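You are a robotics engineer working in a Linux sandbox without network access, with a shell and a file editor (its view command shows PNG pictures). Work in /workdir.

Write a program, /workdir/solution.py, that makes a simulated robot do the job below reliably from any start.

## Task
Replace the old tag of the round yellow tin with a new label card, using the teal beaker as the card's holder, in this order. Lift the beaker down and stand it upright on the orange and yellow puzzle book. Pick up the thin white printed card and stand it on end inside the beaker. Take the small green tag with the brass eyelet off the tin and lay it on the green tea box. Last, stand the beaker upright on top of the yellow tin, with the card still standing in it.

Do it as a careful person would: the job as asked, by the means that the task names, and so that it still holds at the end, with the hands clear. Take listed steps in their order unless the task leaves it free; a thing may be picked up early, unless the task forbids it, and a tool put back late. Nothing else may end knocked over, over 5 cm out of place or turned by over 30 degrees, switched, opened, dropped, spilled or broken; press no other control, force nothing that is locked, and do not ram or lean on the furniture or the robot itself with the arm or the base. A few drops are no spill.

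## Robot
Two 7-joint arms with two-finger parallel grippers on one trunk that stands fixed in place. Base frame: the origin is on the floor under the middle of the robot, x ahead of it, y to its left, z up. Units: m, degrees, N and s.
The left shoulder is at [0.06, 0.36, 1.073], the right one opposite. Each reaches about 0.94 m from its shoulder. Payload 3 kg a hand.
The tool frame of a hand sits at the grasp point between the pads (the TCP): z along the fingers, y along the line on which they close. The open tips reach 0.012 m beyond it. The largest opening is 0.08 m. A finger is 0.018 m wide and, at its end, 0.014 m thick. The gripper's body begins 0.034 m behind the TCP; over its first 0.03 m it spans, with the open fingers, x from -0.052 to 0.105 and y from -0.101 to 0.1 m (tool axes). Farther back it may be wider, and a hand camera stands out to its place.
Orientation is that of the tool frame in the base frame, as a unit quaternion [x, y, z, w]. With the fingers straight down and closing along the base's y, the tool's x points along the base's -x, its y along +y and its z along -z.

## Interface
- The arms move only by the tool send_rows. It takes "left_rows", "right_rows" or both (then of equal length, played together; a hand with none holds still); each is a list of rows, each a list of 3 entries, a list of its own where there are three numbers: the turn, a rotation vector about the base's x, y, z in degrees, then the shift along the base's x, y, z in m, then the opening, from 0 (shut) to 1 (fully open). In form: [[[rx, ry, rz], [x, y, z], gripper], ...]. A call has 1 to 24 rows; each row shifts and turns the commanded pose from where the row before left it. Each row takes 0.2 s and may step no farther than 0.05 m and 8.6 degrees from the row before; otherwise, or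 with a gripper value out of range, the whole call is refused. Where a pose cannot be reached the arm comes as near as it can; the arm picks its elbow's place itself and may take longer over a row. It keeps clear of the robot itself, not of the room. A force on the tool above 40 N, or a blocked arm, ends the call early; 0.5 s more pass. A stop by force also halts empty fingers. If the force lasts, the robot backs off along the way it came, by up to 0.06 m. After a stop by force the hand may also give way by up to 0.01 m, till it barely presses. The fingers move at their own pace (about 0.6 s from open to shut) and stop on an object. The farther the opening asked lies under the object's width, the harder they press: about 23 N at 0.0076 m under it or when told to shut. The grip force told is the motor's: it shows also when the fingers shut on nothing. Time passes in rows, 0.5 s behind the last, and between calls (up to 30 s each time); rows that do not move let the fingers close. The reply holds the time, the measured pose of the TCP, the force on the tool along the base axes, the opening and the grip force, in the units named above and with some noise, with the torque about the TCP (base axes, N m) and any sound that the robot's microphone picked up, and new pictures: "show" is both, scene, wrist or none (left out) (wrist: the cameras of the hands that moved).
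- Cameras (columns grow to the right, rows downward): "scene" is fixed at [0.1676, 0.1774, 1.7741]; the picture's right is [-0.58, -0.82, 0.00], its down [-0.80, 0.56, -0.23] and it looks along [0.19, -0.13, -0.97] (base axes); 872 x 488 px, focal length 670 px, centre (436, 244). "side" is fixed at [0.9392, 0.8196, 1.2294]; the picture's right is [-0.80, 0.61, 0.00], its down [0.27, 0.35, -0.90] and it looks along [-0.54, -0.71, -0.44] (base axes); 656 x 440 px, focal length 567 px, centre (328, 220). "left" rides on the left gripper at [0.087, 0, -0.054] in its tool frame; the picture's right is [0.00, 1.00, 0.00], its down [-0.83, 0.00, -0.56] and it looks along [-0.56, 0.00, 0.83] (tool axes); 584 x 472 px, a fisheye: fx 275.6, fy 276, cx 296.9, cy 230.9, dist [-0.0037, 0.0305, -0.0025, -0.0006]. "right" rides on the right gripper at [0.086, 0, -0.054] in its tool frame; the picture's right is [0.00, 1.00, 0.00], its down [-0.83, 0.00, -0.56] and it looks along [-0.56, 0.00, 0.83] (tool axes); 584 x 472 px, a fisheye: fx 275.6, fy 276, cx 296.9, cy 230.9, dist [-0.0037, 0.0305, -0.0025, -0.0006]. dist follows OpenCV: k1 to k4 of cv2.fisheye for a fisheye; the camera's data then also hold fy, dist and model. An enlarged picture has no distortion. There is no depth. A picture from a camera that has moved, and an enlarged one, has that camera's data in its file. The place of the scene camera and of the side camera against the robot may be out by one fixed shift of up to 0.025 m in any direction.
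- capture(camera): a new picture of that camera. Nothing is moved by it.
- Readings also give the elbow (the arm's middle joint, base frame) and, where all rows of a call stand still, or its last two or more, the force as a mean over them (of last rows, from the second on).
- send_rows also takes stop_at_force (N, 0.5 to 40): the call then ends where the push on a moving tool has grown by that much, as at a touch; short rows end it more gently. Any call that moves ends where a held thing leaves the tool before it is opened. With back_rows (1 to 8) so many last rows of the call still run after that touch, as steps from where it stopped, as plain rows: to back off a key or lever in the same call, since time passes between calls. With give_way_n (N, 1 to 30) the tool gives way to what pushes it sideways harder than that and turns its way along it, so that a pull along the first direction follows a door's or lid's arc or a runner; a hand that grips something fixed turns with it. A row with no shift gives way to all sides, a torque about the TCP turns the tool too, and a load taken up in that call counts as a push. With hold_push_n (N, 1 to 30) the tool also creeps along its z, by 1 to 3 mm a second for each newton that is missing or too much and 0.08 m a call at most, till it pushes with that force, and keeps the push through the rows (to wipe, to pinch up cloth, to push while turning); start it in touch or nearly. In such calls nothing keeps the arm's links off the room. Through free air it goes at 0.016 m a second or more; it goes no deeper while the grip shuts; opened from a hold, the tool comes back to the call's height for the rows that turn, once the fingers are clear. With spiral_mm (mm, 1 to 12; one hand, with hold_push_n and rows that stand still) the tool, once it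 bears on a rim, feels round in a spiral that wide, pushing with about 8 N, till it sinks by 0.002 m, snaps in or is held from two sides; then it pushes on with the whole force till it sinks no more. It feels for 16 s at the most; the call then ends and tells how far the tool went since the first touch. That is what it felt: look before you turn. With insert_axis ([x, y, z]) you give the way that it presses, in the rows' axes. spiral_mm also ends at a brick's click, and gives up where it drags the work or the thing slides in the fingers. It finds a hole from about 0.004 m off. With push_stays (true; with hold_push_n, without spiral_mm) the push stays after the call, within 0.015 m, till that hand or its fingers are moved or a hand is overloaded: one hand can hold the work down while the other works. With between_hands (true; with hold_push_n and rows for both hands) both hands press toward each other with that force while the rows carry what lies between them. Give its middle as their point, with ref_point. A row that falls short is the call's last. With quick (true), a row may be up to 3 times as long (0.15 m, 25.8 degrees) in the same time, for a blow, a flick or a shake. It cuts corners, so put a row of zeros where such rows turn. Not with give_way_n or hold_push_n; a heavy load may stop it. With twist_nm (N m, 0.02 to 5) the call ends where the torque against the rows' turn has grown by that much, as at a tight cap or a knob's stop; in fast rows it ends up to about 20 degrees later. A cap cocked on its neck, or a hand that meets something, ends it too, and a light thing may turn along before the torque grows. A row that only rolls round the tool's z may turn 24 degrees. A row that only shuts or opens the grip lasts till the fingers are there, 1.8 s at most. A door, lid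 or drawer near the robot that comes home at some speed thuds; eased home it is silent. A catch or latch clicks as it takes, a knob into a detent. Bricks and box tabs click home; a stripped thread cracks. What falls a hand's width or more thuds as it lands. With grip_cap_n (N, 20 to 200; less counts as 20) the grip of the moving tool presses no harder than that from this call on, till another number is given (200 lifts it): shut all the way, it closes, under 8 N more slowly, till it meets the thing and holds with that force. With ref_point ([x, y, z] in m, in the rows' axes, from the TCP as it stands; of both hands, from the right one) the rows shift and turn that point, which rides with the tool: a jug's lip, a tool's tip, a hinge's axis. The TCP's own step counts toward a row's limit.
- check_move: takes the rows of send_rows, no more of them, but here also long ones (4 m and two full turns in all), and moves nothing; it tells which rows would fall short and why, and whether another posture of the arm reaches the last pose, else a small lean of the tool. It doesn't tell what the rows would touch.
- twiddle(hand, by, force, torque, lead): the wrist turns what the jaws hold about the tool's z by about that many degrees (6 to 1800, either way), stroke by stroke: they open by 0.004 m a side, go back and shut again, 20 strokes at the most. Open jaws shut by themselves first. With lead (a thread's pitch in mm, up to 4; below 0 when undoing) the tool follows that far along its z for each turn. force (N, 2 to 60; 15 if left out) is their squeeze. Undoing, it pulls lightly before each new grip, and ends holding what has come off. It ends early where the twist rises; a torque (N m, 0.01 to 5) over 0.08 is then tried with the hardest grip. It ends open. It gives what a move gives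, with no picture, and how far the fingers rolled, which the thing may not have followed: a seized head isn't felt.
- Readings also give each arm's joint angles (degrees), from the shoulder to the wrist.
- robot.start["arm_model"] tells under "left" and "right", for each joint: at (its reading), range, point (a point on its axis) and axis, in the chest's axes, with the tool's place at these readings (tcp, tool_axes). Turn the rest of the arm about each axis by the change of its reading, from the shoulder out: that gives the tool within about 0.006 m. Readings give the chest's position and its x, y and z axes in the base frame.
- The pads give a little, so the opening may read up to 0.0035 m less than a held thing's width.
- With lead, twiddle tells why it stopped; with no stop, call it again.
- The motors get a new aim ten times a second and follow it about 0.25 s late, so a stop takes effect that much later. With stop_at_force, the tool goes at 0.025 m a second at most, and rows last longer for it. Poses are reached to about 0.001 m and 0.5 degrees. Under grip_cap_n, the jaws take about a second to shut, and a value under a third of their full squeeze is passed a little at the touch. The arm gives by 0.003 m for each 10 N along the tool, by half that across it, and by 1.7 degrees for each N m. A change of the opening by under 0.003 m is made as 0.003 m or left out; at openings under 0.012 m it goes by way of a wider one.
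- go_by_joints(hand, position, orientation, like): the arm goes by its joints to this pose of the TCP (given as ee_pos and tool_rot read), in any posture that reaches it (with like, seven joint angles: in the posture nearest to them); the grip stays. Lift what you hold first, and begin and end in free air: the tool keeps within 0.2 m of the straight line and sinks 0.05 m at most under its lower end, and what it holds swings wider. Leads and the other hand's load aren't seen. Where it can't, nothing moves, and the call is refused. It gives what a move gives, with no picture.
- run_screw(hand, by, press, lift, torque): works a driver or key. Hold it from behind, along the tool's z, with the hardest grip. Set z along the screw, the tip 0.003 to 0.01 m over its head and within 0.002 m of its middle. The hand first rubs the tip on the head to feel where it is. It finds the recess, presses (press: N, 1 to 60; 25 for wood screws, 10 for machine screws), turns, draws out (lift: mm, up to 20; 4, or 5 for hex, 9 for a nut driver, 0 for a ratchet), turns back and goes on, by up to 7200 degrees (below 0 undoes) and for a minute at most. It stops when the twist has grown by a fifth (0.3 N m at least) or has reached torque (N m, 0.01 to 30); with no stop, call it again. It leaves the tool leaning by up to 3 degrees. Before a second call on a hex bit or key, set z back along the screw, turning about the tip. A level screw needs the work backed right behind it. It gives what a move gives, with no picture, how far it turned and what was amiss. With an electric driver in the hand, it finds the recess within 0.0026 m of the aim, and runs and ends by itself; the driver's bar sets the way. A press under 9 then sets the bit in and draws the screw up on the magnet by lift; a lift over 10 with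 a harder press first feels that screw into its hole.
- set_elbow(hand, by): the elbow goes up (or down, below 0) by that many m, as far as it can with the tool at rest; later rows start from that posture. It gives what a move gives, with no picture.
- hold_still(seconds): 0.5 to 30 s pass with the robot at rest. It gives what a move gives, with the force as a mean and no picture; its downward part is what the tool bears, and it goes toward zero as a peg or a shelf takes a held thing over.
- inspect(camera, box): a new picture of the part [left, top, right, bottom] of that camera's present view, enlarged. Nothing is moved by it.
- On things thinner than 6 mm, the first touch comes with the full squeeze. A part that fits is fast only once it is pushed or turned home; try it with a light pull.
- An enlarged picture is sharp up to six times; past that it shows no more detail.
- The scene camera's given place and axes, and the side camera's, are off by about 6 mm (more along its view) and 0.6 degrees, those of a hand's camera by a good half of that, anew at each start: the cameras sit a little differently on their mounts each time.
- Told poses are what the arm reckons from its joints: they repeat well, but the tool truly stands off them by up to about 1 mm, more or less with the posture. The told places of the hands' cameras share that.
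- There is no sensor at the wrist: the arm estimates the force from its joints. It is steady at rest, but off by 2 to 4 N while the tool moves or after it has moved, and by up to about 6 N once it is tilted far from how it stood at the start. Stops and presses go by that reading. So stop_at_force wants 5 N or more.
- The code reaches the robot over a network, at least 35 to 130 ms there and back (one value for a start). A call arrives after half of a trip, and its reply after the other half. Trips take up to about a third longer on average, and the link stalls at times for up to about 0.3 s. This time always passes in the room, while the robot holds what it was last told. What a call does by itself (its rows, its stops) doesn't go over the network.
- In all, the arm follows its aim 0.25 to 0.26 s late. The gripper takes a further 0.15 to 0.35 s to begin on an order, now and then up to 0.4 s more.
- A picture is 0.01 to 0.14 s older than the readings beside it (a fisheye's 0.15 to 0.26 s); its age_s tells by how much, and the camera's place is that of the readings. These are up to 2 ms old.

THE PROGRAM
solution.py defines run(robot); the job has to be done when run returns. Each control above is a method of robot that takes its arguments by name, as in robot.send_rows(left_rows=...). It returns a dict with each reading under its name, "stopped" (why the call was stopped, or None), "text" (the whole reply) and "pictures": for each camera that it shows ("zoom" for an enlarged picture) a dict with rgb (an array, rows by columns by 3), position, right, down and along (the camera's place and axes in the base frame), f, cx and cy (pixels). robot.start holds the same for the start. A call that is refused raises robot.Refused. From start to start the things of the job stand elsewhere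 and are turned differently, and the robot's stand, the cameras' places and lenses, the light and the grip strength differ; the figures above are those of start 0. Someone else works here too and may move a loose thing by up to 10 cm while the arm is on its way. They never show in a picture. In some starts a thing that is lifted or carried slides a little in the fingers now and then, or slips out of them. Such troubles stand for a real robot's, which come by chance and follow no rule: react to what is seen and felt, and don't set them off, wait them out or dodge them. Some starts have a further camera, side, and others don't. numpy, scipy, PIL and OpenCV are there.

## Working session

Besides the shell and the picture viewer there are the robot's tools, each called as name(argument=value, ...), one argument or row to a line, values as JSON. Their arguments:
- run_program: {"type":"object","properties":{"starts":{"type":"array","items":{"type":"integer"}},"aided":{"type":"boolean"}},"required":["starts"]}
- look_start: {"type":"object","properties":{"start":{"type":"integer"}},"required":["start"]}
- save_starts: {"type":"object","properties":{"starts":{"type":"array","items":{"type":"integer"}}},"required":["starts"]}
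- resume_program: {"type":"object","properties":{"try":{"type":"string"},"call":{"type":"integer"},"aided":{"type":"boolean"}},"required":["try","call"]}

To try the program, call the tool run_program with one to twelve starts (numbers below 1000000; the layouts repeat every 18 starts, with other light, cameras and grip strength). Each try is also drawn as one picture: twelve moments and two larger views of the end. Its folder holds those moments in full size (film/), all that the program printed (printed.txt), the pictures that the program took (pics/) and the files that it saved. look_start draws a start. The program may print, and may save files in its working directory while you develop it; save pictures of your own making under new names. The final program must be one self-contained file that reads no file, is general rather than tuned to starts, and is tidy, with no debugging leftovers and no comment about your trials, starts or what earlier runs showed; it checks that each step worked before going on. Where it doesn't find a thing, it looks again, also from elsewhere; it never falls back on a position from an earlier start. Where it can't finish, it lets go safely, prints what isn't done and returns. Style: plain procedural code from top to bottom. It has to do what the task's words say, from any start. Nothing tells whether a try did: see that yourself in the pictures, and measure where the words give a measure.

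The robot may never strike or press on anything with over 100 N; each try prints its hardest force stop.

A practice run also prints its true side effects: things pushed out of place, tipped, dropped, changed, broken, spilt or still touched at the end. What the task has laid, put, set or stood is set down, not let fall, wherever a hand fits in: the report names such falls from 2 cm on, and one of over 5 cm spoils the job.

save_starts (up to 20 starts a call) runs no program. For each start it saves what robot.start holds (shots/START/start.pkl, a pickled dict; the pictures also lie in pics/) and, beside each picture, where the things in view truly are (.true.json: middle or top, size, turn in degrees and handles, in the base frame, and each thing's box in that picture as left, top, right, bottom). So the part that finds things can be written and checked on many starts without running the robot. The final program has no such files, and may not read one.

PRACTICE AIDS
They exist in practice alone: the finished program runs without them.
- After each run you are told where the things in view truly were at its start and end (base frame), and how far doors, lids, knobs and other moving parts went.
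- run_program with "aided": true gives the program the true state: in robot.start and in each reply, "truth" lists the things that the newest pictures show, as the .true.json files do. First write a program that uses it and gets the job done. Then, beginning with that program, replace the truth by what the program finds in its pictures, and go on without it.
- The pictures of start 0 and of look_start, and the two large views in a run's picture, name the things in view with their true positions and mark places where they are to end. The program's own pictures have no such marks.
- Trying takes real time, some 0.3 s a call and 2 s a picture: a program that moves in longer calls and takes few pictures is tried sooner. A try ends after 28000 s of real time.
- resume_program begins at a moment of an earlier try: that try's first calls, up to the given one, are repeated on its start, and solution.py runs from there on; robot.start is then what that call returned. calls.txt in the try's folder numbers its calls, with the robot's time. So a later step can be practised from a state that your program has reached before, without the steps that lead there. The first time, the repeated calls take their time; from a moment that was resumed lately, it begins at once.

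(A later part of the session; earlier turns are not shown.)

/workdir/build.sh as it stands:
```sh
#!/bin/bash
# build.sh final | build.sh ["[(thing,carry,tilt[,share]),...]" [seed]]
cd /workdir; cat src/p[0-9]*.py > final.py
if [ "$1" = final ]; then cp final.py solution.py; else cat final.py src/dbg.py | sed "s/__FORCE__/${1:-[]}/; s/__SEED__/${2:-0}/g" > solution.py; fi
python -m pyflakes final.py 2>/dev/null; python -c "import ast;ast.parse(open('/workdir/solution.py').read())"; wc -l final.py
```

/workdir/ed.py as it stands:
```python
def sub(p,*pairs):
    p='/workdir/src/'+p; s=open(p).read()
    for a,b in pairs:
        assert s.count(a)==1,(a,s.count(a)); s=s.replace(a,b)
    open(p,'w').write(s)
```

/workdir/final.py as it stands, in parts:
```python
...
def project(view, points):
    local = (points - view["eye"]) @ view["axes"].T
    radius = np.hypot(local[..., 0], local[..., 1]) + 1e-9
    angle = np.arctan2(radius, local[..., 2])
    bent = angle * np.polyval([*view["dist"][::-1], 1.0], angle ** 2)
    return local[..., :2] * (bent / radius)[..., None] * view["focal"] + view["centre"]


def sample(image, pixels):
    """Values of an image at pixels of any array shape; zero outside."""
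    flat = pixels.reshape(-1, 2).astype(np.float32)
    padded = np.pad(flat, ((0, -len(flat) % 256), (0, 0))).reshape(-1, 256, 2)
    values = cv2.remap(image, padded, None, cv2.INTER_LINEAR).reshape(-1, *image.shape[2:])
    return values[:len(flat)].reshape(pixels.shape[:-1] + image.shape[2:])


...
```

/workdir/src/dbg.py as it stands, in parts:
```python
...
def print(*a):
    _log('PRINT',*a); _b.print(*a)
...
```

```bash
cd /workdir && cat src/p1_see.py
```

```text
# ---------------------------------------------------------------- pictures

def project(view, points):
    local = (points - view["eye"]) @ view["axes"].T
    radius = np.hypot(local[..., 0], local[..., 1]) + 1e-9
    angle = np.arctan2(radius, local[..., 2])
    bent = angle * np.polyval([*view["dist"][::-1], 1.0], angle ** 2)
    return local[..., :2] * (bent / radius)[..., None] * view["focal"] + view["centre"]


def sample(image, pixels):
    """Values of an image at pixels of any array shape; zero outside."""
    flat = pixels.reshape(-1, 2).astype(np.float32)
    padded = np.pad(flat, ((0, -len(flat) % 256), (0, 0))).reshape(-1, 256, 2)
    values = cv2.remap(image, padded, None, cv2.INTER_LINEAR).reshape(-1, *image.shape[2:])
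    return values[:len(flat)].reshape(pixels.shape[:-1] + image.shape[2:])


def ramp(value, zero, one):
    return np.clip((value - zero) / (one - zero), 0, 1)


def chroma(rgb):
    """Log ratios of red to green and of green to blue, and the log brightness."""
    red, green, blue = np.moveaxis(np.log(cv2.GaussianBlur(rgb.astype(np.float32), (0, 0), 0.8) + 5), 2, 0)
    return red - green, green - blue, green


def colour_cast(views):
    """The camera's cast, judged by the wood of the table."""
    warm, gold, light = np.concatenate([chroma(view["rgb"]) for view in views], axis=1)
    wood = (abs(warm - 0.3) < 0.2) & (abs(gold - 0.36) < 0.24) & (light > 4.5)
    if wood.mean() < 0.03:
        return 0.0, 0.0
    return float(np.median(warm[wood])) - 0.27, float(np.median(gold[wood])) - 0.34


def bare_wood(like_wood, light):
    """Of the wood-coloured pixels, the large smooth stretches that are no darker than their surroundings."""
    blurred = [cv2.GaussianBlur(each.astype(np.float32), (0, 0), 25) for each in (light * like_wood, like_wood)]
    smooth = cv2.morphologyEx(light, cv2.MORPH_GRADIENT, np.ones((3, 3))) < 0.16
    mask = like_wood & smooth & (light > blurred[0] / (blurred[1] + 1e-4) - 0.28)
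    labels = ndimage.label(ndimage.binary_opening(mask, np.ones((5, 5))))[0]
    return (labels > 0) & (np.bincount(labels.ravel())[labels] > 1200)


def develop(view):
    """Apply the camera's calibration, and rate every pixel for each colour."""
    camera = state["cameras"][view["hand"]]
    view["axes"] = camera["turn"].T @ view["told axes"]
    view["eye"] = view["told eye"] + camera["shift"] @ view["told axes"]
    warm, gold, light = chroma(view["rgb"])
    warm, gold = warm - camera["cast"][0], gold - camera["cast"][1]
    off_wood = gold - 1.3 * warm
    rows, columns = np.indices(light.shape)
    free = (np.hypot(columns - view["centre"][0], rows - view["centre"][1]) < 305) & (rows > 4) & (rows < 315)
    colours = {
        "green": ramp(off_wood, 0.06, 0.18) * ramp(warm, 0.16, 0.06) * ramp(gold, -0.12, -0.05)
        * ramp(light, 2.9, 3.3) * ramp(light, 5.2, 5.0),
        "yellow": ramp(off_wood, 0.1, 0.28) * ramp(warm, 0.04, 0.12) * ramp(light, 4.1, 4.4),
        "brass": ramp(gold, 0.4, 0.6) * ramp(off_wood, 0.0, 0.2) * ramp(warm, -0.04, 0.08),
        "orange": ramp(off_wood, -0.14, -0.26) * ramp(light + warm, 4.7, 5.0),
        "white": ramp(np.hypot(warm, gold), 0.24, 0.14) * ramp(light, 4.7, 5.1),
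        "wood": bare_wood((abs(off_wood - 0.02) < 0.13) & (warm > 0.16) & (light > 4.2) & free, light),
        "free": free,
    }
    colours["deep green"] = colours["green"] * ramp(warm, -0.03, -0.15)
    view["colours"] = {name: value.astype(np.float32) for name, value in colours.items()}
    view["linear"] = (view["rgb"].astype(np.float32) / 255) ** 2.2
    return view


def raw_view(reply, hand):
    picture = reply["pictures"][hand]
    left, _, right = np.linalg.svd(np.array([picture[axis] for axis in ("right", "down", "along")], float))
    return {
        "hand": hand, "rgb": picture["rgb"], "told axes": left @ right, "told eye": np.array(picture["position"], float),
        "focal": np.array([picture["f"], picture["fy"]]), "centre": np.array([picture["cx"], picture["cy"]]) - 0.5,
        "dist": np.array(picture["dist"], float),
        "tcp": np.array(reply[hand + "_ee_pos"]), "tool": Rotation.from_quat(reply[hand + "_tool_rot"]).as_matrix(),
    }


# Edges of an open finger in tool axes (mm): two ends, and whether it is known which side is lighter.
FINGER_EDGES = [
    ((8.5, 49.4, 9), (8.5, 49.4, -4), True), ((6.5, 48.5, -5.5), (-7.5, 48.5, -5.5), True),
    ((8.5, 54.6, -4), (8.5, 54.6, 9), False), ((8.5, 66.3, -20.5), (8.5, 57, -6.5), False),
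    ((8.5, 67, -30), (8.5, 67, -23), False), ((8.5, 54, 10.3), (8.5, 42, 10.3), False),
    ((8.5, 5, -32.6), (8.5, 38, -32.6), False),
]


def camera_shift(views):
    """How far a hand camera sits off its told place, judged by where it sees its own open fingers."""
    view = {**views[0], "eye": views[0]["told eye"]}
    grey = np.mean([np.log(each["rgb"].mean(axis=2) + 20) for each in views], axis=0).astype(np.float32)
    first, last, signed = (np.array(column) for column in zip(*FINGER_EDGES))
    points = np.linspace(first, last, 8).reshape(-1, 3) / 1000
    ways = np.tile(last - first, (8, 1)) / 1e5
    points = (np.vstack([points, points * [1, -1, 1]]) + [0, 0.0005, 0]) @ view["tool"].T + view["tcp"]
    ways = np.vstack([ways, ways * [-1, 1, -1]]) @ view["tool"].T
    normals = unit(project(view, points + ways) - project(view, points))[:, ::-1] * [1, -1]
    best = np.zeros(3)
    for step, blur in ((0.0018, 3.0), (0.0004, 1.5), (0.0001, 1.0)):
        smooth = cv2.GaussianBlur(grey, (0, 0), blur)
        slope = np.dstack([cv2.Sobel(smooth, -1, 1, 0), cv2.Sobel(smooth, -1, 0, 1)]) * blur * 0.47
        shifts = best + np.mgrid[-8:9, -8:9, -8:9].reshape(3, -1).T * step
        pixels = project(view, points - (shifts @ view["told axes"])[:, None])
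        edge = np.tanh((sample(slope, pixels) * normals).sum(axis=2))
        best = shifts[np.where(np.tile(signed, 16), 2 * edge, abs(edge)).mean(axis=1).argmax()]
    return best


# ---------------------------------------------------------------- finding things in pictures

def outline(view, corners, count):
    """Evenly spread points on the outline of a convex body, and the way outward at each."""
    sight = corners - view["eye"]
    ahead = unit(sight.mean(axis=0))
    across = unit(np.cross(ahead, view["axes"][1] + 0.01))
    flat = np.stack([sight @ across, sight @ np.cross(ahead, across)], axis=1) / np.maximum(sight @ ahead, 0.01)[:, None]
    first = cv2.convexHull((flat * 1000).astype(np.float32), returnPoints=False).ravel()
    last = np.roll(first, -1)
    lengths = np.linalg.norm(flat[last] - flat[first], axis=1)
    marks = (np.arange(count) + 0.5) * lengths.sum() / count
    side = np.searchsorted(lengths.cumsum(), marks)
    ways = (corners[last] - corners[first])[side]
    points = corners[last[side]] - ways * ((lengths.cumsum()[side] - marks) / lengths[side])[:, None]
    outward = unit(np.cross(points - view["eye"], ways))
    return points, outward * np.sign(((points - corners.mean(axis=0)) * outward).sum())


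def likeness(name, views, axes, middles, margin):
    """For each middle, 0 to 1: does the thing's colour lie just inside its outline there, and not just outside?"""
    scores = []
    for corners, colour in PARTS[name]:
        total, seen = 0.0, 0.0
        for view in views:
            points, outward = outline(view, corners @ axes.T + middles[0], 28)
            gap = max(margin, 2.2 * np.linalg.norm(middles[0] - view["eye"]) / view["focal"][0])
            pairs = np.stack([points - gap * outward, points + gap * outward])
            pixels = project(view, pairs + (middles - middles[0])[:, None, None])
            inside, outside = np.moveaxis(sample(view["colours"][colour], pixels), 1, 0)
            free = sample(view["colours"]["free"], pixels[:, 1])
            total = total + (inside * (1 - 0.7 * outside) * free).mean(axis=1)
            seen = seen + free.mean(axis=1)
        scores.append(total / np.maximum(seen, 0.6 * len(views)))
    return np.prod(scores, axis=0) ** (1 / len(scores))


def edge_offsets(view, colour, pixels, normals, reach):
    """Along each normal: how far off the border of the colour lies (pixels), and how clear it is."""
    steps = np.arange(-reach - 4, reach + 5)
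    profile = sample(view["colours"][colour], pixels[:, None] + steps[:, None] * normals[:, None])
    drop = ndimage.correlate1d(profile, np.array([1, 1, 1, 0.5, 0, -0.5, -1, -1, -1]) / 3.5)[:, 4:-4]
    best = (drop * (1 - 0.4 * (steps[4:-4] / reach) ** 2)).argmax(axis=1)
    offsets = steps[4:-4][best].astype(float)
    for _ in range(2):
        line = sample(view["linear"], pixels[:, None] + (offsets[:, None] + np.arange(-3, 4))[..., None] * normals[:, None])
        contrast = line[:, :1] - line[:, -1:]
        share = ((line[:, 1:-1] - line[:, -1:]) * contrast).sum(axis=2) / ((contrast ** 2).sum(axis=2) + 1e-8)
        offsets += np.clip(share, 0, 1).sum(axis=1) - 2.5
    visible = np.linalg.norm(line[:, 0] ** 0.45 - line[:, -1] ** 0.45, axis=1)
    free = sample(view["colours"]["free"], pixels + (offsets[:, None] + 3) * normals)
    return offsets, ramp(drop[np.arange(len(best)), best], 0.25, 0.6) * ramp(visible, 0.03, 0.1) * free


def fit(name, views, axes, middle, keep_level=False, hanging=False):
    """Shift a pose, and turn it about the vertical, till the outline lies on the edges.

    A beaker that has fallen, or that hangs in the fingers, may lean too.
    """
    fallen = name == "beaker" and not keep_level and middle[2] < state["table"] + 0.085
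    sway = 10 if fallen or hanging else 0.3
    stiffness = np.diag(1 / np.array([*np.radians([sway, sway, 20]), 0.02, 0.02, 1e-5 if keep_level else 0.02]) ** 2)
    change = np.zeros(6)
    for span in (0.014, 0.01, 0.007, 0.004, 0.002, 0.002):
        slopes, offsets, weights, scales = [], [], [], []
        for view in views:
            pixel_size = np.linalg.norm(middle - view["eye"]) / view["focal"][0]
            for corners, colour in PARTS[name]:
                points, outward = outline(view, corners @ axes.T + middle, 70)
                pixels = project(view, points)
                normals = (project(view, points + 1e-4 * outward) - pixels) / 1e-4
                gain = np.linalg.norm(normals, axis=1)
                reach = int(max(3, span / pixel_size))
                offset, clear = edge_offsets(view, colour, pixels, normals / gain[:, None], reach)
                slopes.append(np.hstack([np.cross(points - middle, outward), outward]))
                offsets.append(offset / gain)
                weights.append(0.1 * clear / (pixel_size ** 2 + 0.0003 ** 2))
                scales.append(reach / gain / 3.5)
        slopes, offsets, weights, scales = (np.concatenate(each) for each in (slopes, offsets, weights, scales))
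        step = np.zeros(6)
        for _ in range(6):
            trust = weights / (1 + ((offsets - slopes @ step) / scales) ** 2) ** 2
            step = np.linalg.solve(slopes.T @ (slopes * trust[:, None]) + stiffness,
                                   slopes.T @ (trust * offsets) - stiffness @ change)
        change += step
        axes, middle = Rotation.from_rotvec(step[:3]).as_matrix() @ axes, middle + step[3:]
    return {"axes": axes, "middle": middle, "score": likeness(name, views, axes, middle[None], 0.002)[0]}


def search(name, views, box, turns=None, taken=(), last=None):
    """The best fitting pose of a thing with its middle in the box and outside the taken spheres, or None.

    A box without height fixes the thing's level. Of poses that fit about as well, one near the last known wins.
    """
    grid = np.stack(np.meshgrid(*(np.arange(low, high + 0.005, 0.01) for low, high in box.T), indexing="ij"), axis=-1)
    corners, colour = PARTS[name][0]
    total, seen = 0.0, 0.0
    for view in views:
        pixels = project(view, grid + corners[:, 2].mean() * UP)
        free = sample(view["colours"]["free"], pixels)
        total, seen = total + free * sample(view["colours"][colour], pixels), seen + free
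    coloured = total > 0.55 * np.maximum(seen, 0.6 * len(views))
    spots = grid[ndimage.binary_dilation(coloured, iterations=2)]
    for middle, radius in taken:
        spots = spots[np.linalg.norm(spots - middle, axis=1) > radius]
    cells = np.unique(np.floor(spots / 0.06), axis=0, return_inverse=True)[1].ravel()
    guesses = []
    for cell in np.unique(cells):
        middles = spots[cells == cell]
        middles = middles[np.argsort(np.linalg.norm(middles - middles.mean(axis=0), axis=1))]
        for axes in turns or TURNS[name]:
            scores = likeness(name, views, axes, middles, 0.006)
            guesses.append((scores.max(), axes, middles[scores.argmax()]))
    guesses.sort(key=lambda guess: -guess[0])
    guesses = guesses[:6] + ([(0, last["axes"], np.clip(last["middle"], *box))] if last else [])
    poses = [fit(name, views, axes, middle, box[0, 2] == box[1, 2]) for _, axes, middle in guesses]
    worth = [pose["score"] + 0.1 * bool(last and apart(pose["middle"], last["middle"]) < 0.02) for pose in poses]
    return poses[np.argmax(worth)] if poses else None


def camera_turns(views, landmarks):
    """How each hand camera sits askew: the turns that make all views agree on where the landmarks are."""
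    sights = []
    for (number, (name, pose)), view in product(enumerate(landmarks.items()), views):
        seen = fit(name, [view], pose["axes"], pose["middle"])
        if seen["score"] > 0.6:
            sights.append((view, number, unit(seen["middle"] - view["eye"]) @ view["axes"].T))

    def misses(unknown):
        turns, middles = dict(zip(HANDS, Rotation.from_rotvec(unknown[:6].reshape(2, 3)))), unknown[6:].reshape(-1, 3)
        return np.concatenate([unknown[:6] / 0.006] + [
            (turns[view["hand"]].apply(sight) - unit(middles[number] - view["eye"]) @ view["axes"].T) / 0.0007
            for view, number, sight in sights])

    first = np.concatenate([np.zeros(6)] + [pose["middle"] for pose in landmarks.values()])
    best = optimize.least_squares(misses, first, loss="soft_l1", x_scale=0.01).x
    return dict(zip(HANDS, Rotation.from_rotvec(best[:6].reshape(2, 3)).as_matrix()))


def contrast(view, points, outward):
    """Log colour just inside these points of an outline, less that just outside."""
    gap = 1.6 * np.linalg.norm(points - view["eye"], axis=-1, keepdims=True) / view["focal"][0]
    inside, outside = (np.log(sample(view["linear"], project(view, points + side * gap * outward)) + 0.004)
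                       for side in (-1, 1))
    return inside - outside


def card_in_fingers(view, tcp, tool):
    """The pose in tool axes of a card pinched by another hand, from its three free edges."""
    sides = [[0.0275, 0, z] for z in np.linspace(-0.015, 0.04, 12)]
    points = np.vstack([sides, np.multiply(sides, [-1, 1, 1]), [[x, 0, 0.0425] for x in np.linspace(-0.025, 0.025, 16)]])
    outward = np.repeat([[1, 0, 0], [-1, 0, 0], [0, 0, 1]], [12, 12, 16], axis=0)
    best = np.array([0.0, 0.03, 0.0])
    for steps in ((0.002, 0.002, 2.5), (0.0004, 0.0004, 0.4)):
        tries = best + np.mgrid[-10:11, -13:14, -12:13].reshape(3, -1).T * steps
        axes = turn("y", tries[:, 2:])
        middles = tries[:, :1] * [1, 0, 0] + tries[:, 1:2] * [0, 0, 1]
        seen = contrast(view, (points @ axes.transpose(0, 2, 1) + middles[:, None]) @ tool.T + tcp,
                        outward @ axes.transpose(0, 2, 1) @ tool.T)
        scores = np.tanh(np.linalg.norm(seen, axis=2) / 2).mean(axis=1) + 0.3 * np.tanh(seen.mean(axis=2)).mean(axis=1)
        best = tries[scores.argmax()]
    return {"axes": axes[scores.argmax()], "middle": middles[scores.argmax()], "score": scores.max()}


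def card_top_edge(views, beaker):
    """The upper edge of a card standing in the beaker: a light line against the dark inside."""
    yaw, offset, height = np.mgrid[0:180:3, -0.018:0.0181:0.001, -0.012:0.015:0.0015].reshape(3, -1, 1)
    along = np.hstack([np.cos(np.radians(yaw)), np.sin(np.radians(yaw)), 0 * yaw])
    across = np.cross(UP, along)
    middles = beaker["middle"] + (0.05 + height) * UP + offset * across
    points = middles[:, None] + np.linspace(-0.019, 0.019, 12)[:, None] * along[:, None]
    scores = 0.0
    for view in views:
        red = np.log(view["linear"][..., 0] + 0.004)
        aside = unit(np.cross(points - view["eye"], along[:, None])) * 0.003
        line, one, other = (sample(red, project(view, points + side * aside)) for side in (0, -1, 1))
        ridge = 2 * line - np.minimum(one, other) - np.maximum(line, np.maximum(one, other))
        scores = scores + np.percentile(ridge, 20, axis=1)
    best = scores.argmax()
    return {"middle": middles[best], "yaw": yaw[best, 0], "score": scores[best] / len(views)}


def table_edge(view, point, outward):
    """Where the table ends, straight outward from a point near its edge."""
    steps = np.arange(-0.03, 0.2, 0.001)
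    across = np.r_[point[:2], state["table"]] + np.linspace(-0.07, 0.07, 29)[:, None] * np.cross(UP, outward)
    wood = sample(view["colours"]["wood"], project(view, across + steps[:, None, None] * outward)).mean(axis=1) > 0.2
    if not wood.any():
        raise Trouble("the table's edge is not to be seen")
    return point + (steps[wood].max() + 0.003) * outward


# ---------------------------------------------------------------- what stands on the table

def cells(points):
    """Indices of the map's cells under these points."""
    index = np.round((points[..., :2] - MAP_CORNER) / 0.01).astype(int)
    return tuple(np.moveaxis(np.clip(index, 0, np.subtract(MAP_SIZE, 1)), -1, 0))


def corners_of(name, pose):
    return np.vstack([corners for corners, _ in PARTS[name]]) @ pose["axes"].T + pose["middle"]


def footprint(corners, margin=0):
    mask = np.zeros(MAP_SIZE, np.uint8)
    cv2.fillConvexPoly(mask, cv2.convexHull(np.stack(cells(corners)[::-1], axis=1).astype(np.int32)), 1)
    return ndimage.maximum_filter(mask, 2 * margin + 1) > 0


def silhouette(view, corners):
    mask = np.zeros(view["rgb"].shape[:2], np.uint8)
    return cv2.fillConvexPoly(mask, cv2.convexHull(project(view, corners).astype(np.int32)), 1) > 0


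def ground(view, book):
    """Where the picture shows the bare table, or the book that lies flat on it."""
    colours, patch = view["colours"], np.ones((5, 5))
    mask = colours["wood"] > 0
    if book:
        cover = ndimage.binary_closing(np.maximum(colours["yellow"], colours["orange"]) > 0.5, patch)
        mask = ndimage.binary_closing(mask | cover & silhouette(view, corners_of("book", book)), patch)
    return mask * colours["free"]


def carve(views, table, book):
    """A height map, and where the table is: space is free wherever some view sees the ground through it."""
    grid = MAP_GRID[:, :, None] + (table + 0.01 * np.arange(23))[:, None] * UP
    free = sum(sample(ground(view, book), project(view, grid)) for view in views) > 0.5
    heights = table + 0.01 * np.cumprod(~free, axis=2).sum(axis=2)
    top = footprint(cv2.boxPoints(cv2.minAreaRect(grid[free[..., 0], 0, :2].astype(np.float32))))
    heights[~ndimage.binary_erosion(top, iterations=2) & (ndimage.minimum_filter(heights, 5) <= table)] = table
    heights[~top] = table
    heights[MAP_GRID[..., 0] < ROBOT_DECK[0]] = ROBOT_DECK[1]
    return heights, top
```

```bash
cd /workdir && python - <<'E'
from ed import sub
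sub('p1_see.py',
('''    cells = np.unique(np.floor(spots / 0.06), axis=0, return_inverse=True)[1].ravel()''','''    groups = np.unique(np.floor(spots / 0.06), axis=0, return_inverse=True)[1].ravel()'''),
('''    for cell in np.unique(cells):
        middles = spots[cells == cell]''','''    for group in np.unique(groups):
        middles = spots[groups == group]'''),
('''        contrast = line[:, :1] - line[:, -1:]
        share = ((line[:, 1:-1] - line[:, -1:]) * contrast).sum(axis=2) / ((contrast ** 2).sum(axis=2) + 1e-8)''',
'''        jump = line[:, :1] - line[:, -1:]
        share = ((line[:, 1:-1] - line[:, -1:]) * jump).sum(axis=2) / ((jump ** 2).sum(axis=2) + 1e-8)'''),
('''        line, one, other = (sample(red, project(view, points + side * aside)) for side in (0, -1, 1))
        ridge = 2 * line - np.minimum(one, other) - np.maximum(line, np.maximum(one, other))''',
'''        line, before, behind = (sample(red, project(view, points + side * aside)) for side in (0, -1, 1))
        ridge = 2 * line - np.minimum(before, behind) - np.maximum(line, np.maximum(before, behind))'''))
E
./build.sh "[('card',1,0)]" 3 && python - <<'E'
import ast,re
s=open('/workdir/final.py').read(); t=ast.parse(s)
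names=[n.name for n in t.body if isinstance(n,ast.FunctionDef)]+[x.id for n in t.body if isinstance(n,ast.Assign) for tg in n.targets for x in ast.walk(tg) if isinstance(x,ast.Name)]
print('unused:',[n for n in names if len(re.findall(r'\b'+n+r'\b',s))<2])
print('suspicious:',re.findall(r'truth|open\(|pickle|start \d+|TODO|debug',s))
E
```

```text
1490 final.py
unused: []
suspicious: []
```

run_program(
  starts=[1,4],
  aided=true,
)

```text
start 1: the program ran to its end; ended at 674 s after 235 calls; force stops 0; side effects: none; picture: runs/066_start1/film.png
truly, at the start (base frame, m): picnic beaker middle [0.48, 0.345, 0.755], turned -90.0 degrees; puzzle book middle [0.373, -0.324, 0.634], turned -82.0 degrees; code card middle [0.53, 0.125, 0.76], turned -90.0 degrees; tarp tab with an open eyelet middle [0.745, 0.151, 0.687], turned -90.0 degrees; tea box middle [0.48, 0.345, 0.667], turned -90.0 degrees; mint tin middle [0.745, 0.151, 0.655], turned -90.0 degrees; speaker key middle [0.762, -0.065, 0.716], slid to -0.0 (shut 0.0, open 0.003); fan rotor middle [0.821, -0.319, 0.996], turned to 0.0 degrees (shut 0.0, open 360.0); candles box middle [0.53, 0.125, 0.695], turned -90.0 degrees; cordless fan middle [0.822, -0.313, 0.867], turned -98.0 degrees; portable speaker middle [0.762, -0.065, 0.672], turned -98.0 degrees; snack packet middle [0.456, -0.155, 0.64], turned -65.0 degrees; low bamboo table middle [0.58, 0.045, 0.316], turned -90.0 degrees; fan speed key middle [0.764, -0.26, 0.667], slid to -0.0 (shut 0.0, open 0.003)
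truly, at the end (base frame, m): picnic beaker middle [0.373, -0.326, 0.688], turned -153.0 degrees; puzzle book middle [0.373, -0.324, 0.634], turned -82.0 degrees; code card middle [0.394, 0.004, 0.672], turned 132.0 degrees; tarp tab with an open eyelet middle [0.745, 0.151, 0.687], turned -90.0 degrees; tea box middle [0.48, 0.345, 0.667], turned -90.0 degrees; mint tin middle [0.745, 0.151, 0.655], turned -90.0 degrees
truly, parts that move: speaker key slides from 0 (shut) to 3 (open) mm: -0 at the start, -0 to -0 on the way, -0 at the end; fan rotor turns from 0 (shut) to 360 (open) degrees: 0 at the start, 0 to 0 on the way, 0 at the end; fan speed key slides from 0 (shut) to 3 (open) mm: -0 at the start, -0 to -0 on the way, -0 at the end
Trouble: forced slip
Trouble: the card is not to be seen in the beaker
Trouble: the beaker had to be put in the open first
Trouble: the card is not to be seen in the beaker
Trouble: the card is not to be seen in the beaker
Trouble: the card is not to be seen in the beaker
Trouble: the card is not to be seen in the beaker
Trouble: the card is not to be seen in the beaker
Trouble: the card is not to be seen in the beaker
Trouble: the card is not to be seen in the beaker
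Not done: stand the card in the beaker
Not done: lay the tag on the tea box
Not done: stand the beaker on the tin

start 4: the program ran to its end; ended at 633 s after 316 calls; force stops 6, the hardest at 40 N; side effects: none; picture: runs/066_start4/film.png
truly, at the start (base frame, m): picnic beaker middle [0.48, 0.345, 0.755], turned -90.0 degrees; puzzle book middle [0.373, -0.324, 0.634], turned -82.0 degrees; code card middle [0.53, 0.125, 0.76], turned -90.0 degrees; tarp tab with an open eyelet middle [0.745, 0.151, 0.687], turned -90.0 degrees; tea box middle [0.48, 0.345, 0.667], turned -90.0 degrees; mint tin middle [0.745, 0.151, 0.655], turned -90.0 degrees; candles box middle [0.53, 0.125, 0.695], turned -90.0 degrees; fan rotor middle [0.821, -0.319, 0.996], turned to 0.0 degrees (shut 0.0, open 360.0)
truly, at the end (base frame, m): picnic beaker middle [0.746, 0.151, 0.73], turned -105.0 degrees; puzzle book middle [0.373, -0.324, 0.634], turned -82.0 degrees; code card middle [0.747, 0.152, 0.735], turned -122.0 degrees; tarp tab with an open eyelet middle [0.482, 0.346, 0.712], turned -90.0 degrees; tea box middle [0.48, 0.345, 0.667], turned -90.0 degrees; mint tin middle [0.745, 0.151, 0.655], turned -90.0 degrees
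truly, parts that move: fan rotor turns from 0 (shut) to 360 (open) degrees: 0 at the start, 0 to 0 on the way, 0 at the end; fan speed key slides from 0 (shut) to 3 (open) mm: -0 at the start, -0 to -0 on the way, -0 at the end; speaker key slides from 0 (shut) to 3 (open) mm: -0 at the start, -0 to -0 on the way, -0 at the end
Trouble: forced slip
```

View /workdir/runs/066_start1/film.png

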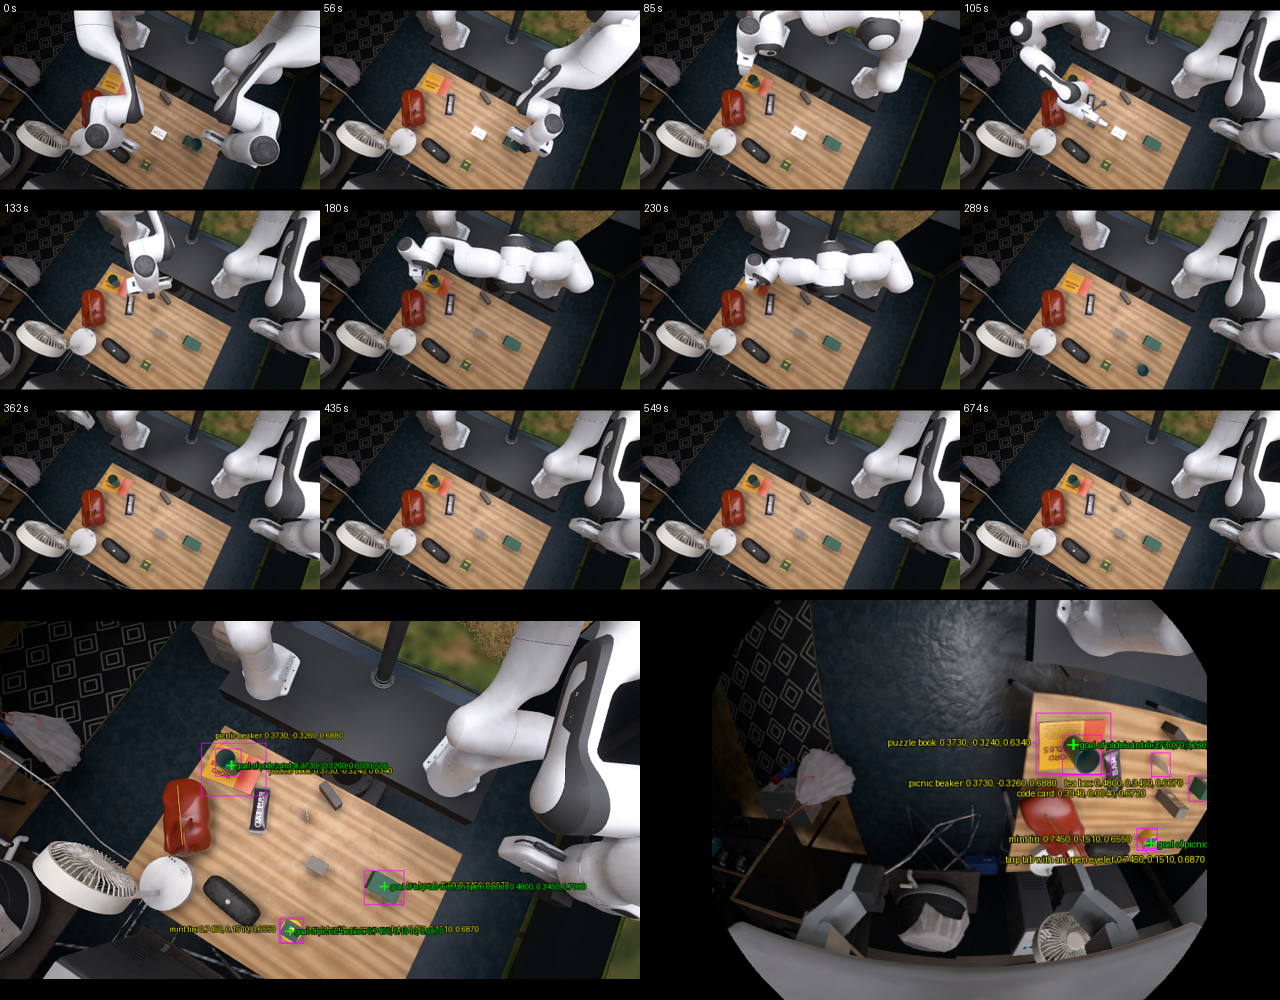

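```bash
cd /workdir; ./build.sh final; grep -E "FORCED|search card|PRINT" runs/066_start1/log.txt | cut -c1-200 | head -20; cat lv.py
```

```text
1490 final.py
[  20.8] search card . .  -> [0.5317 0.1306 0.7551] yaw 89.8 lean 0.0 s 0.85  TRUE err [ 1.7  5.6 -4.9] 4.4s
[  20.8] search card . . None . None  -> [0.5296 0.126  0.7604] yaw 90.2 lean 0.0 s 0.98  TRUE err [-0.4  1.   0.4] 4.9s
[ 101.0] search card . . None {'last': {'axes': array([[-3.14101149e-03, -9.99995060e-01, -1.21057631e-04],
[ 128.6] FORCED drop {'what': ('card', 1, 0), 'share': 0.22505505026078457, 'way': 90.27653184500417} at [ 0.385 -0.003  0.832]
[ 128.6] PRINT Trouble: forced slip
[ 152.8] search card . . None . None  -> [ 0.8452 -0.3445  0.6607] yaw 13.1 lean 0.0 s 0.55  TRUE err [ 451.2 -348.5  -11.3] 3.8s
[ 178.6] PRINT Trouble: the card is not to be seen in the beaker
[ 202.0] search card . . None . None  -> [ 0.8742 -0.2585  0.6646] yaw 118.5 lean 0.0 s 0.52  TRUE err [ 480.2 -262.5   -7.4] 3.8s
[ 250.2] PRINT Trouble: the beaker had to be put in the open first
[ 272.5] search card . . None . None  -> [ 0.871  -0.2524  0.6642] yaw 131.3 lean 0.0 s 0.53  TRUE err [ 477.  -256.4   -7.8] 3.6s
[ 338.6] PRINT Trouble: the card is not to be seen in the beaker
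[ 364.1] search card . . None . None  -> [ 0.8453 -0.3444  0.6612] yaw 12.9 lean 0.0 s 0.54  TRUE err [ 451.3 -348.4  -10.8] 4.1s
[ 391.0] PRINT Trouble: the card is not to be seen in the beaker
[ 417.5] search card . . None . None  -> [ 0.8677 -0.2495  0.6656] yaw 131.5 lean 0.0 s 0.52  TRUE err [ 473.7 -253.5   -6.4] 3.6s
[ 444.1] PRINT Trouble: the card is not to be seen in the beaker
[ 469.1] search card . . None . None  -> [ 0.8394 -0.2316  0.6629] yaw 162.7 lean 0.0 s 0.53  TRUE err [ 445.4 -235.6   -9.1] 3.9s
[ 496.3] PRINT Trouble: the card is not to be seen in the beaker
[ 522.3] search card . . None . None  -> [ 0.8485 -0.3431  0.6608] yaw 16.3 lean 0.0 s 0.54  TRUE err [ 454.5 -347.1  -11.2] 6.8s
[ 558.1] PRINT Trouble: the card is not to be seen in the beaker
[ 582.6] search card . . None . None  -> [ 0.8694 -0.2505  0.6653] yaw 130.6 lean 0.0 s 0.52  TRUE err [ 475.4 -254.5   -6.7] 5.8s
import pickle,numpy as np,cv2,sys
from PIL import Image
exec(open('/workdir/src/p0_head.py').read()); exec(open('/workdir/src/p1_see.py').read()); exec(open('/workdir/src/p2_move.py').read())
def load(run):
    V=pickle.load(open(f'/workdir/runs/{run}/views.pkl','rb'))
    for v in V:
        if 'rgb' in v and 'told axes' not in v: v['told axes']=v['axes']
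    c=V[[i for i,v in enumerate(V) if 'survey' in v][0]]['survey']; state['cameras']=c['cameras']; state['table']=c['table']
    if isinstance(c['cameras']['left'],tuple):
        import os
        f=f'/workdir/runs/{run}/cal.pkl'
        if not os.path.exists(f): state['cameras']={}; calibrate([dict(v) for v in V[:6]]); pickle.dump((state['cameras'],state['table']),open(f,'wb'))
        state['cameras'],state['table']=pickle.load(open(f,'rb'))
    return V
def dv(V,i): return develop(dict(V[i]))
def draw(view,name,pose,img=None,col=(255,0,0)):
    img=view['rgb'].copy() if img is None else img
    for corners,_ in PARTS[name]:
        p,_=outline(view,corners@pose['axes'].T+pose['middle'],90)
        for u in project(view,p): cv2.circle(img,(int(round(u[0])),int(round(u[1]))),1,col,-1)
    return img
def mont(out,imgs,cols=3,scale=1.0):
    imgs=[np.dstack([(i*255).astype(np.uint8)]*3) if i.ndim==2 else i for i in imgs]
    h,w=imgs[0].shape[:2]; rows=-(-len(imgs)//cols); M=np.zeros((rows*h,cols*w,3),np.uint8)
    for k,i in enumerate(imgs): M[k//cols*h:k//cols*h+h,k%cols*w:k%cols*w+w]=cv2.resize(i,(w,h))
    Image.fromarray(cv2.resize(M,None,fx=scale,fy=scale,interpolation=cv2.INTER_AREA)).save(out)
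def mapimg(h,table=0.63,z=5):
    im=cv2.applyColorMap(np.clip((h-table)/0.24*255,0,255).astype(np.uint8),cv2.COLORMAP_TURBO)[:,:,::-1]
    im=np.ascontiguousarray(im[15:100,35:160][::-1,::-1]); return cv2.resize(im,None,fx=z,fy=z,interpolation=cv2.INTER_NEAREST)
def mappx(p,z=5): return int((159.5-(p[1]+0.9)*100)*z),int((99.5-p[0]*100)*z)
```

```bash
cd /workdir && cmp final.py solution.py && echo "solution.py is the clean build" && grep -cE "_LOG|pickle|truth|FORCE" solution.py; cp solution.py solution_run067.py; cp -r src src_run067; md5sum solution.py
```

```text
solution.py is the clean build
0
d59cbeba8fe7a0690f0f34c9d1fa1a23  solution.py
```

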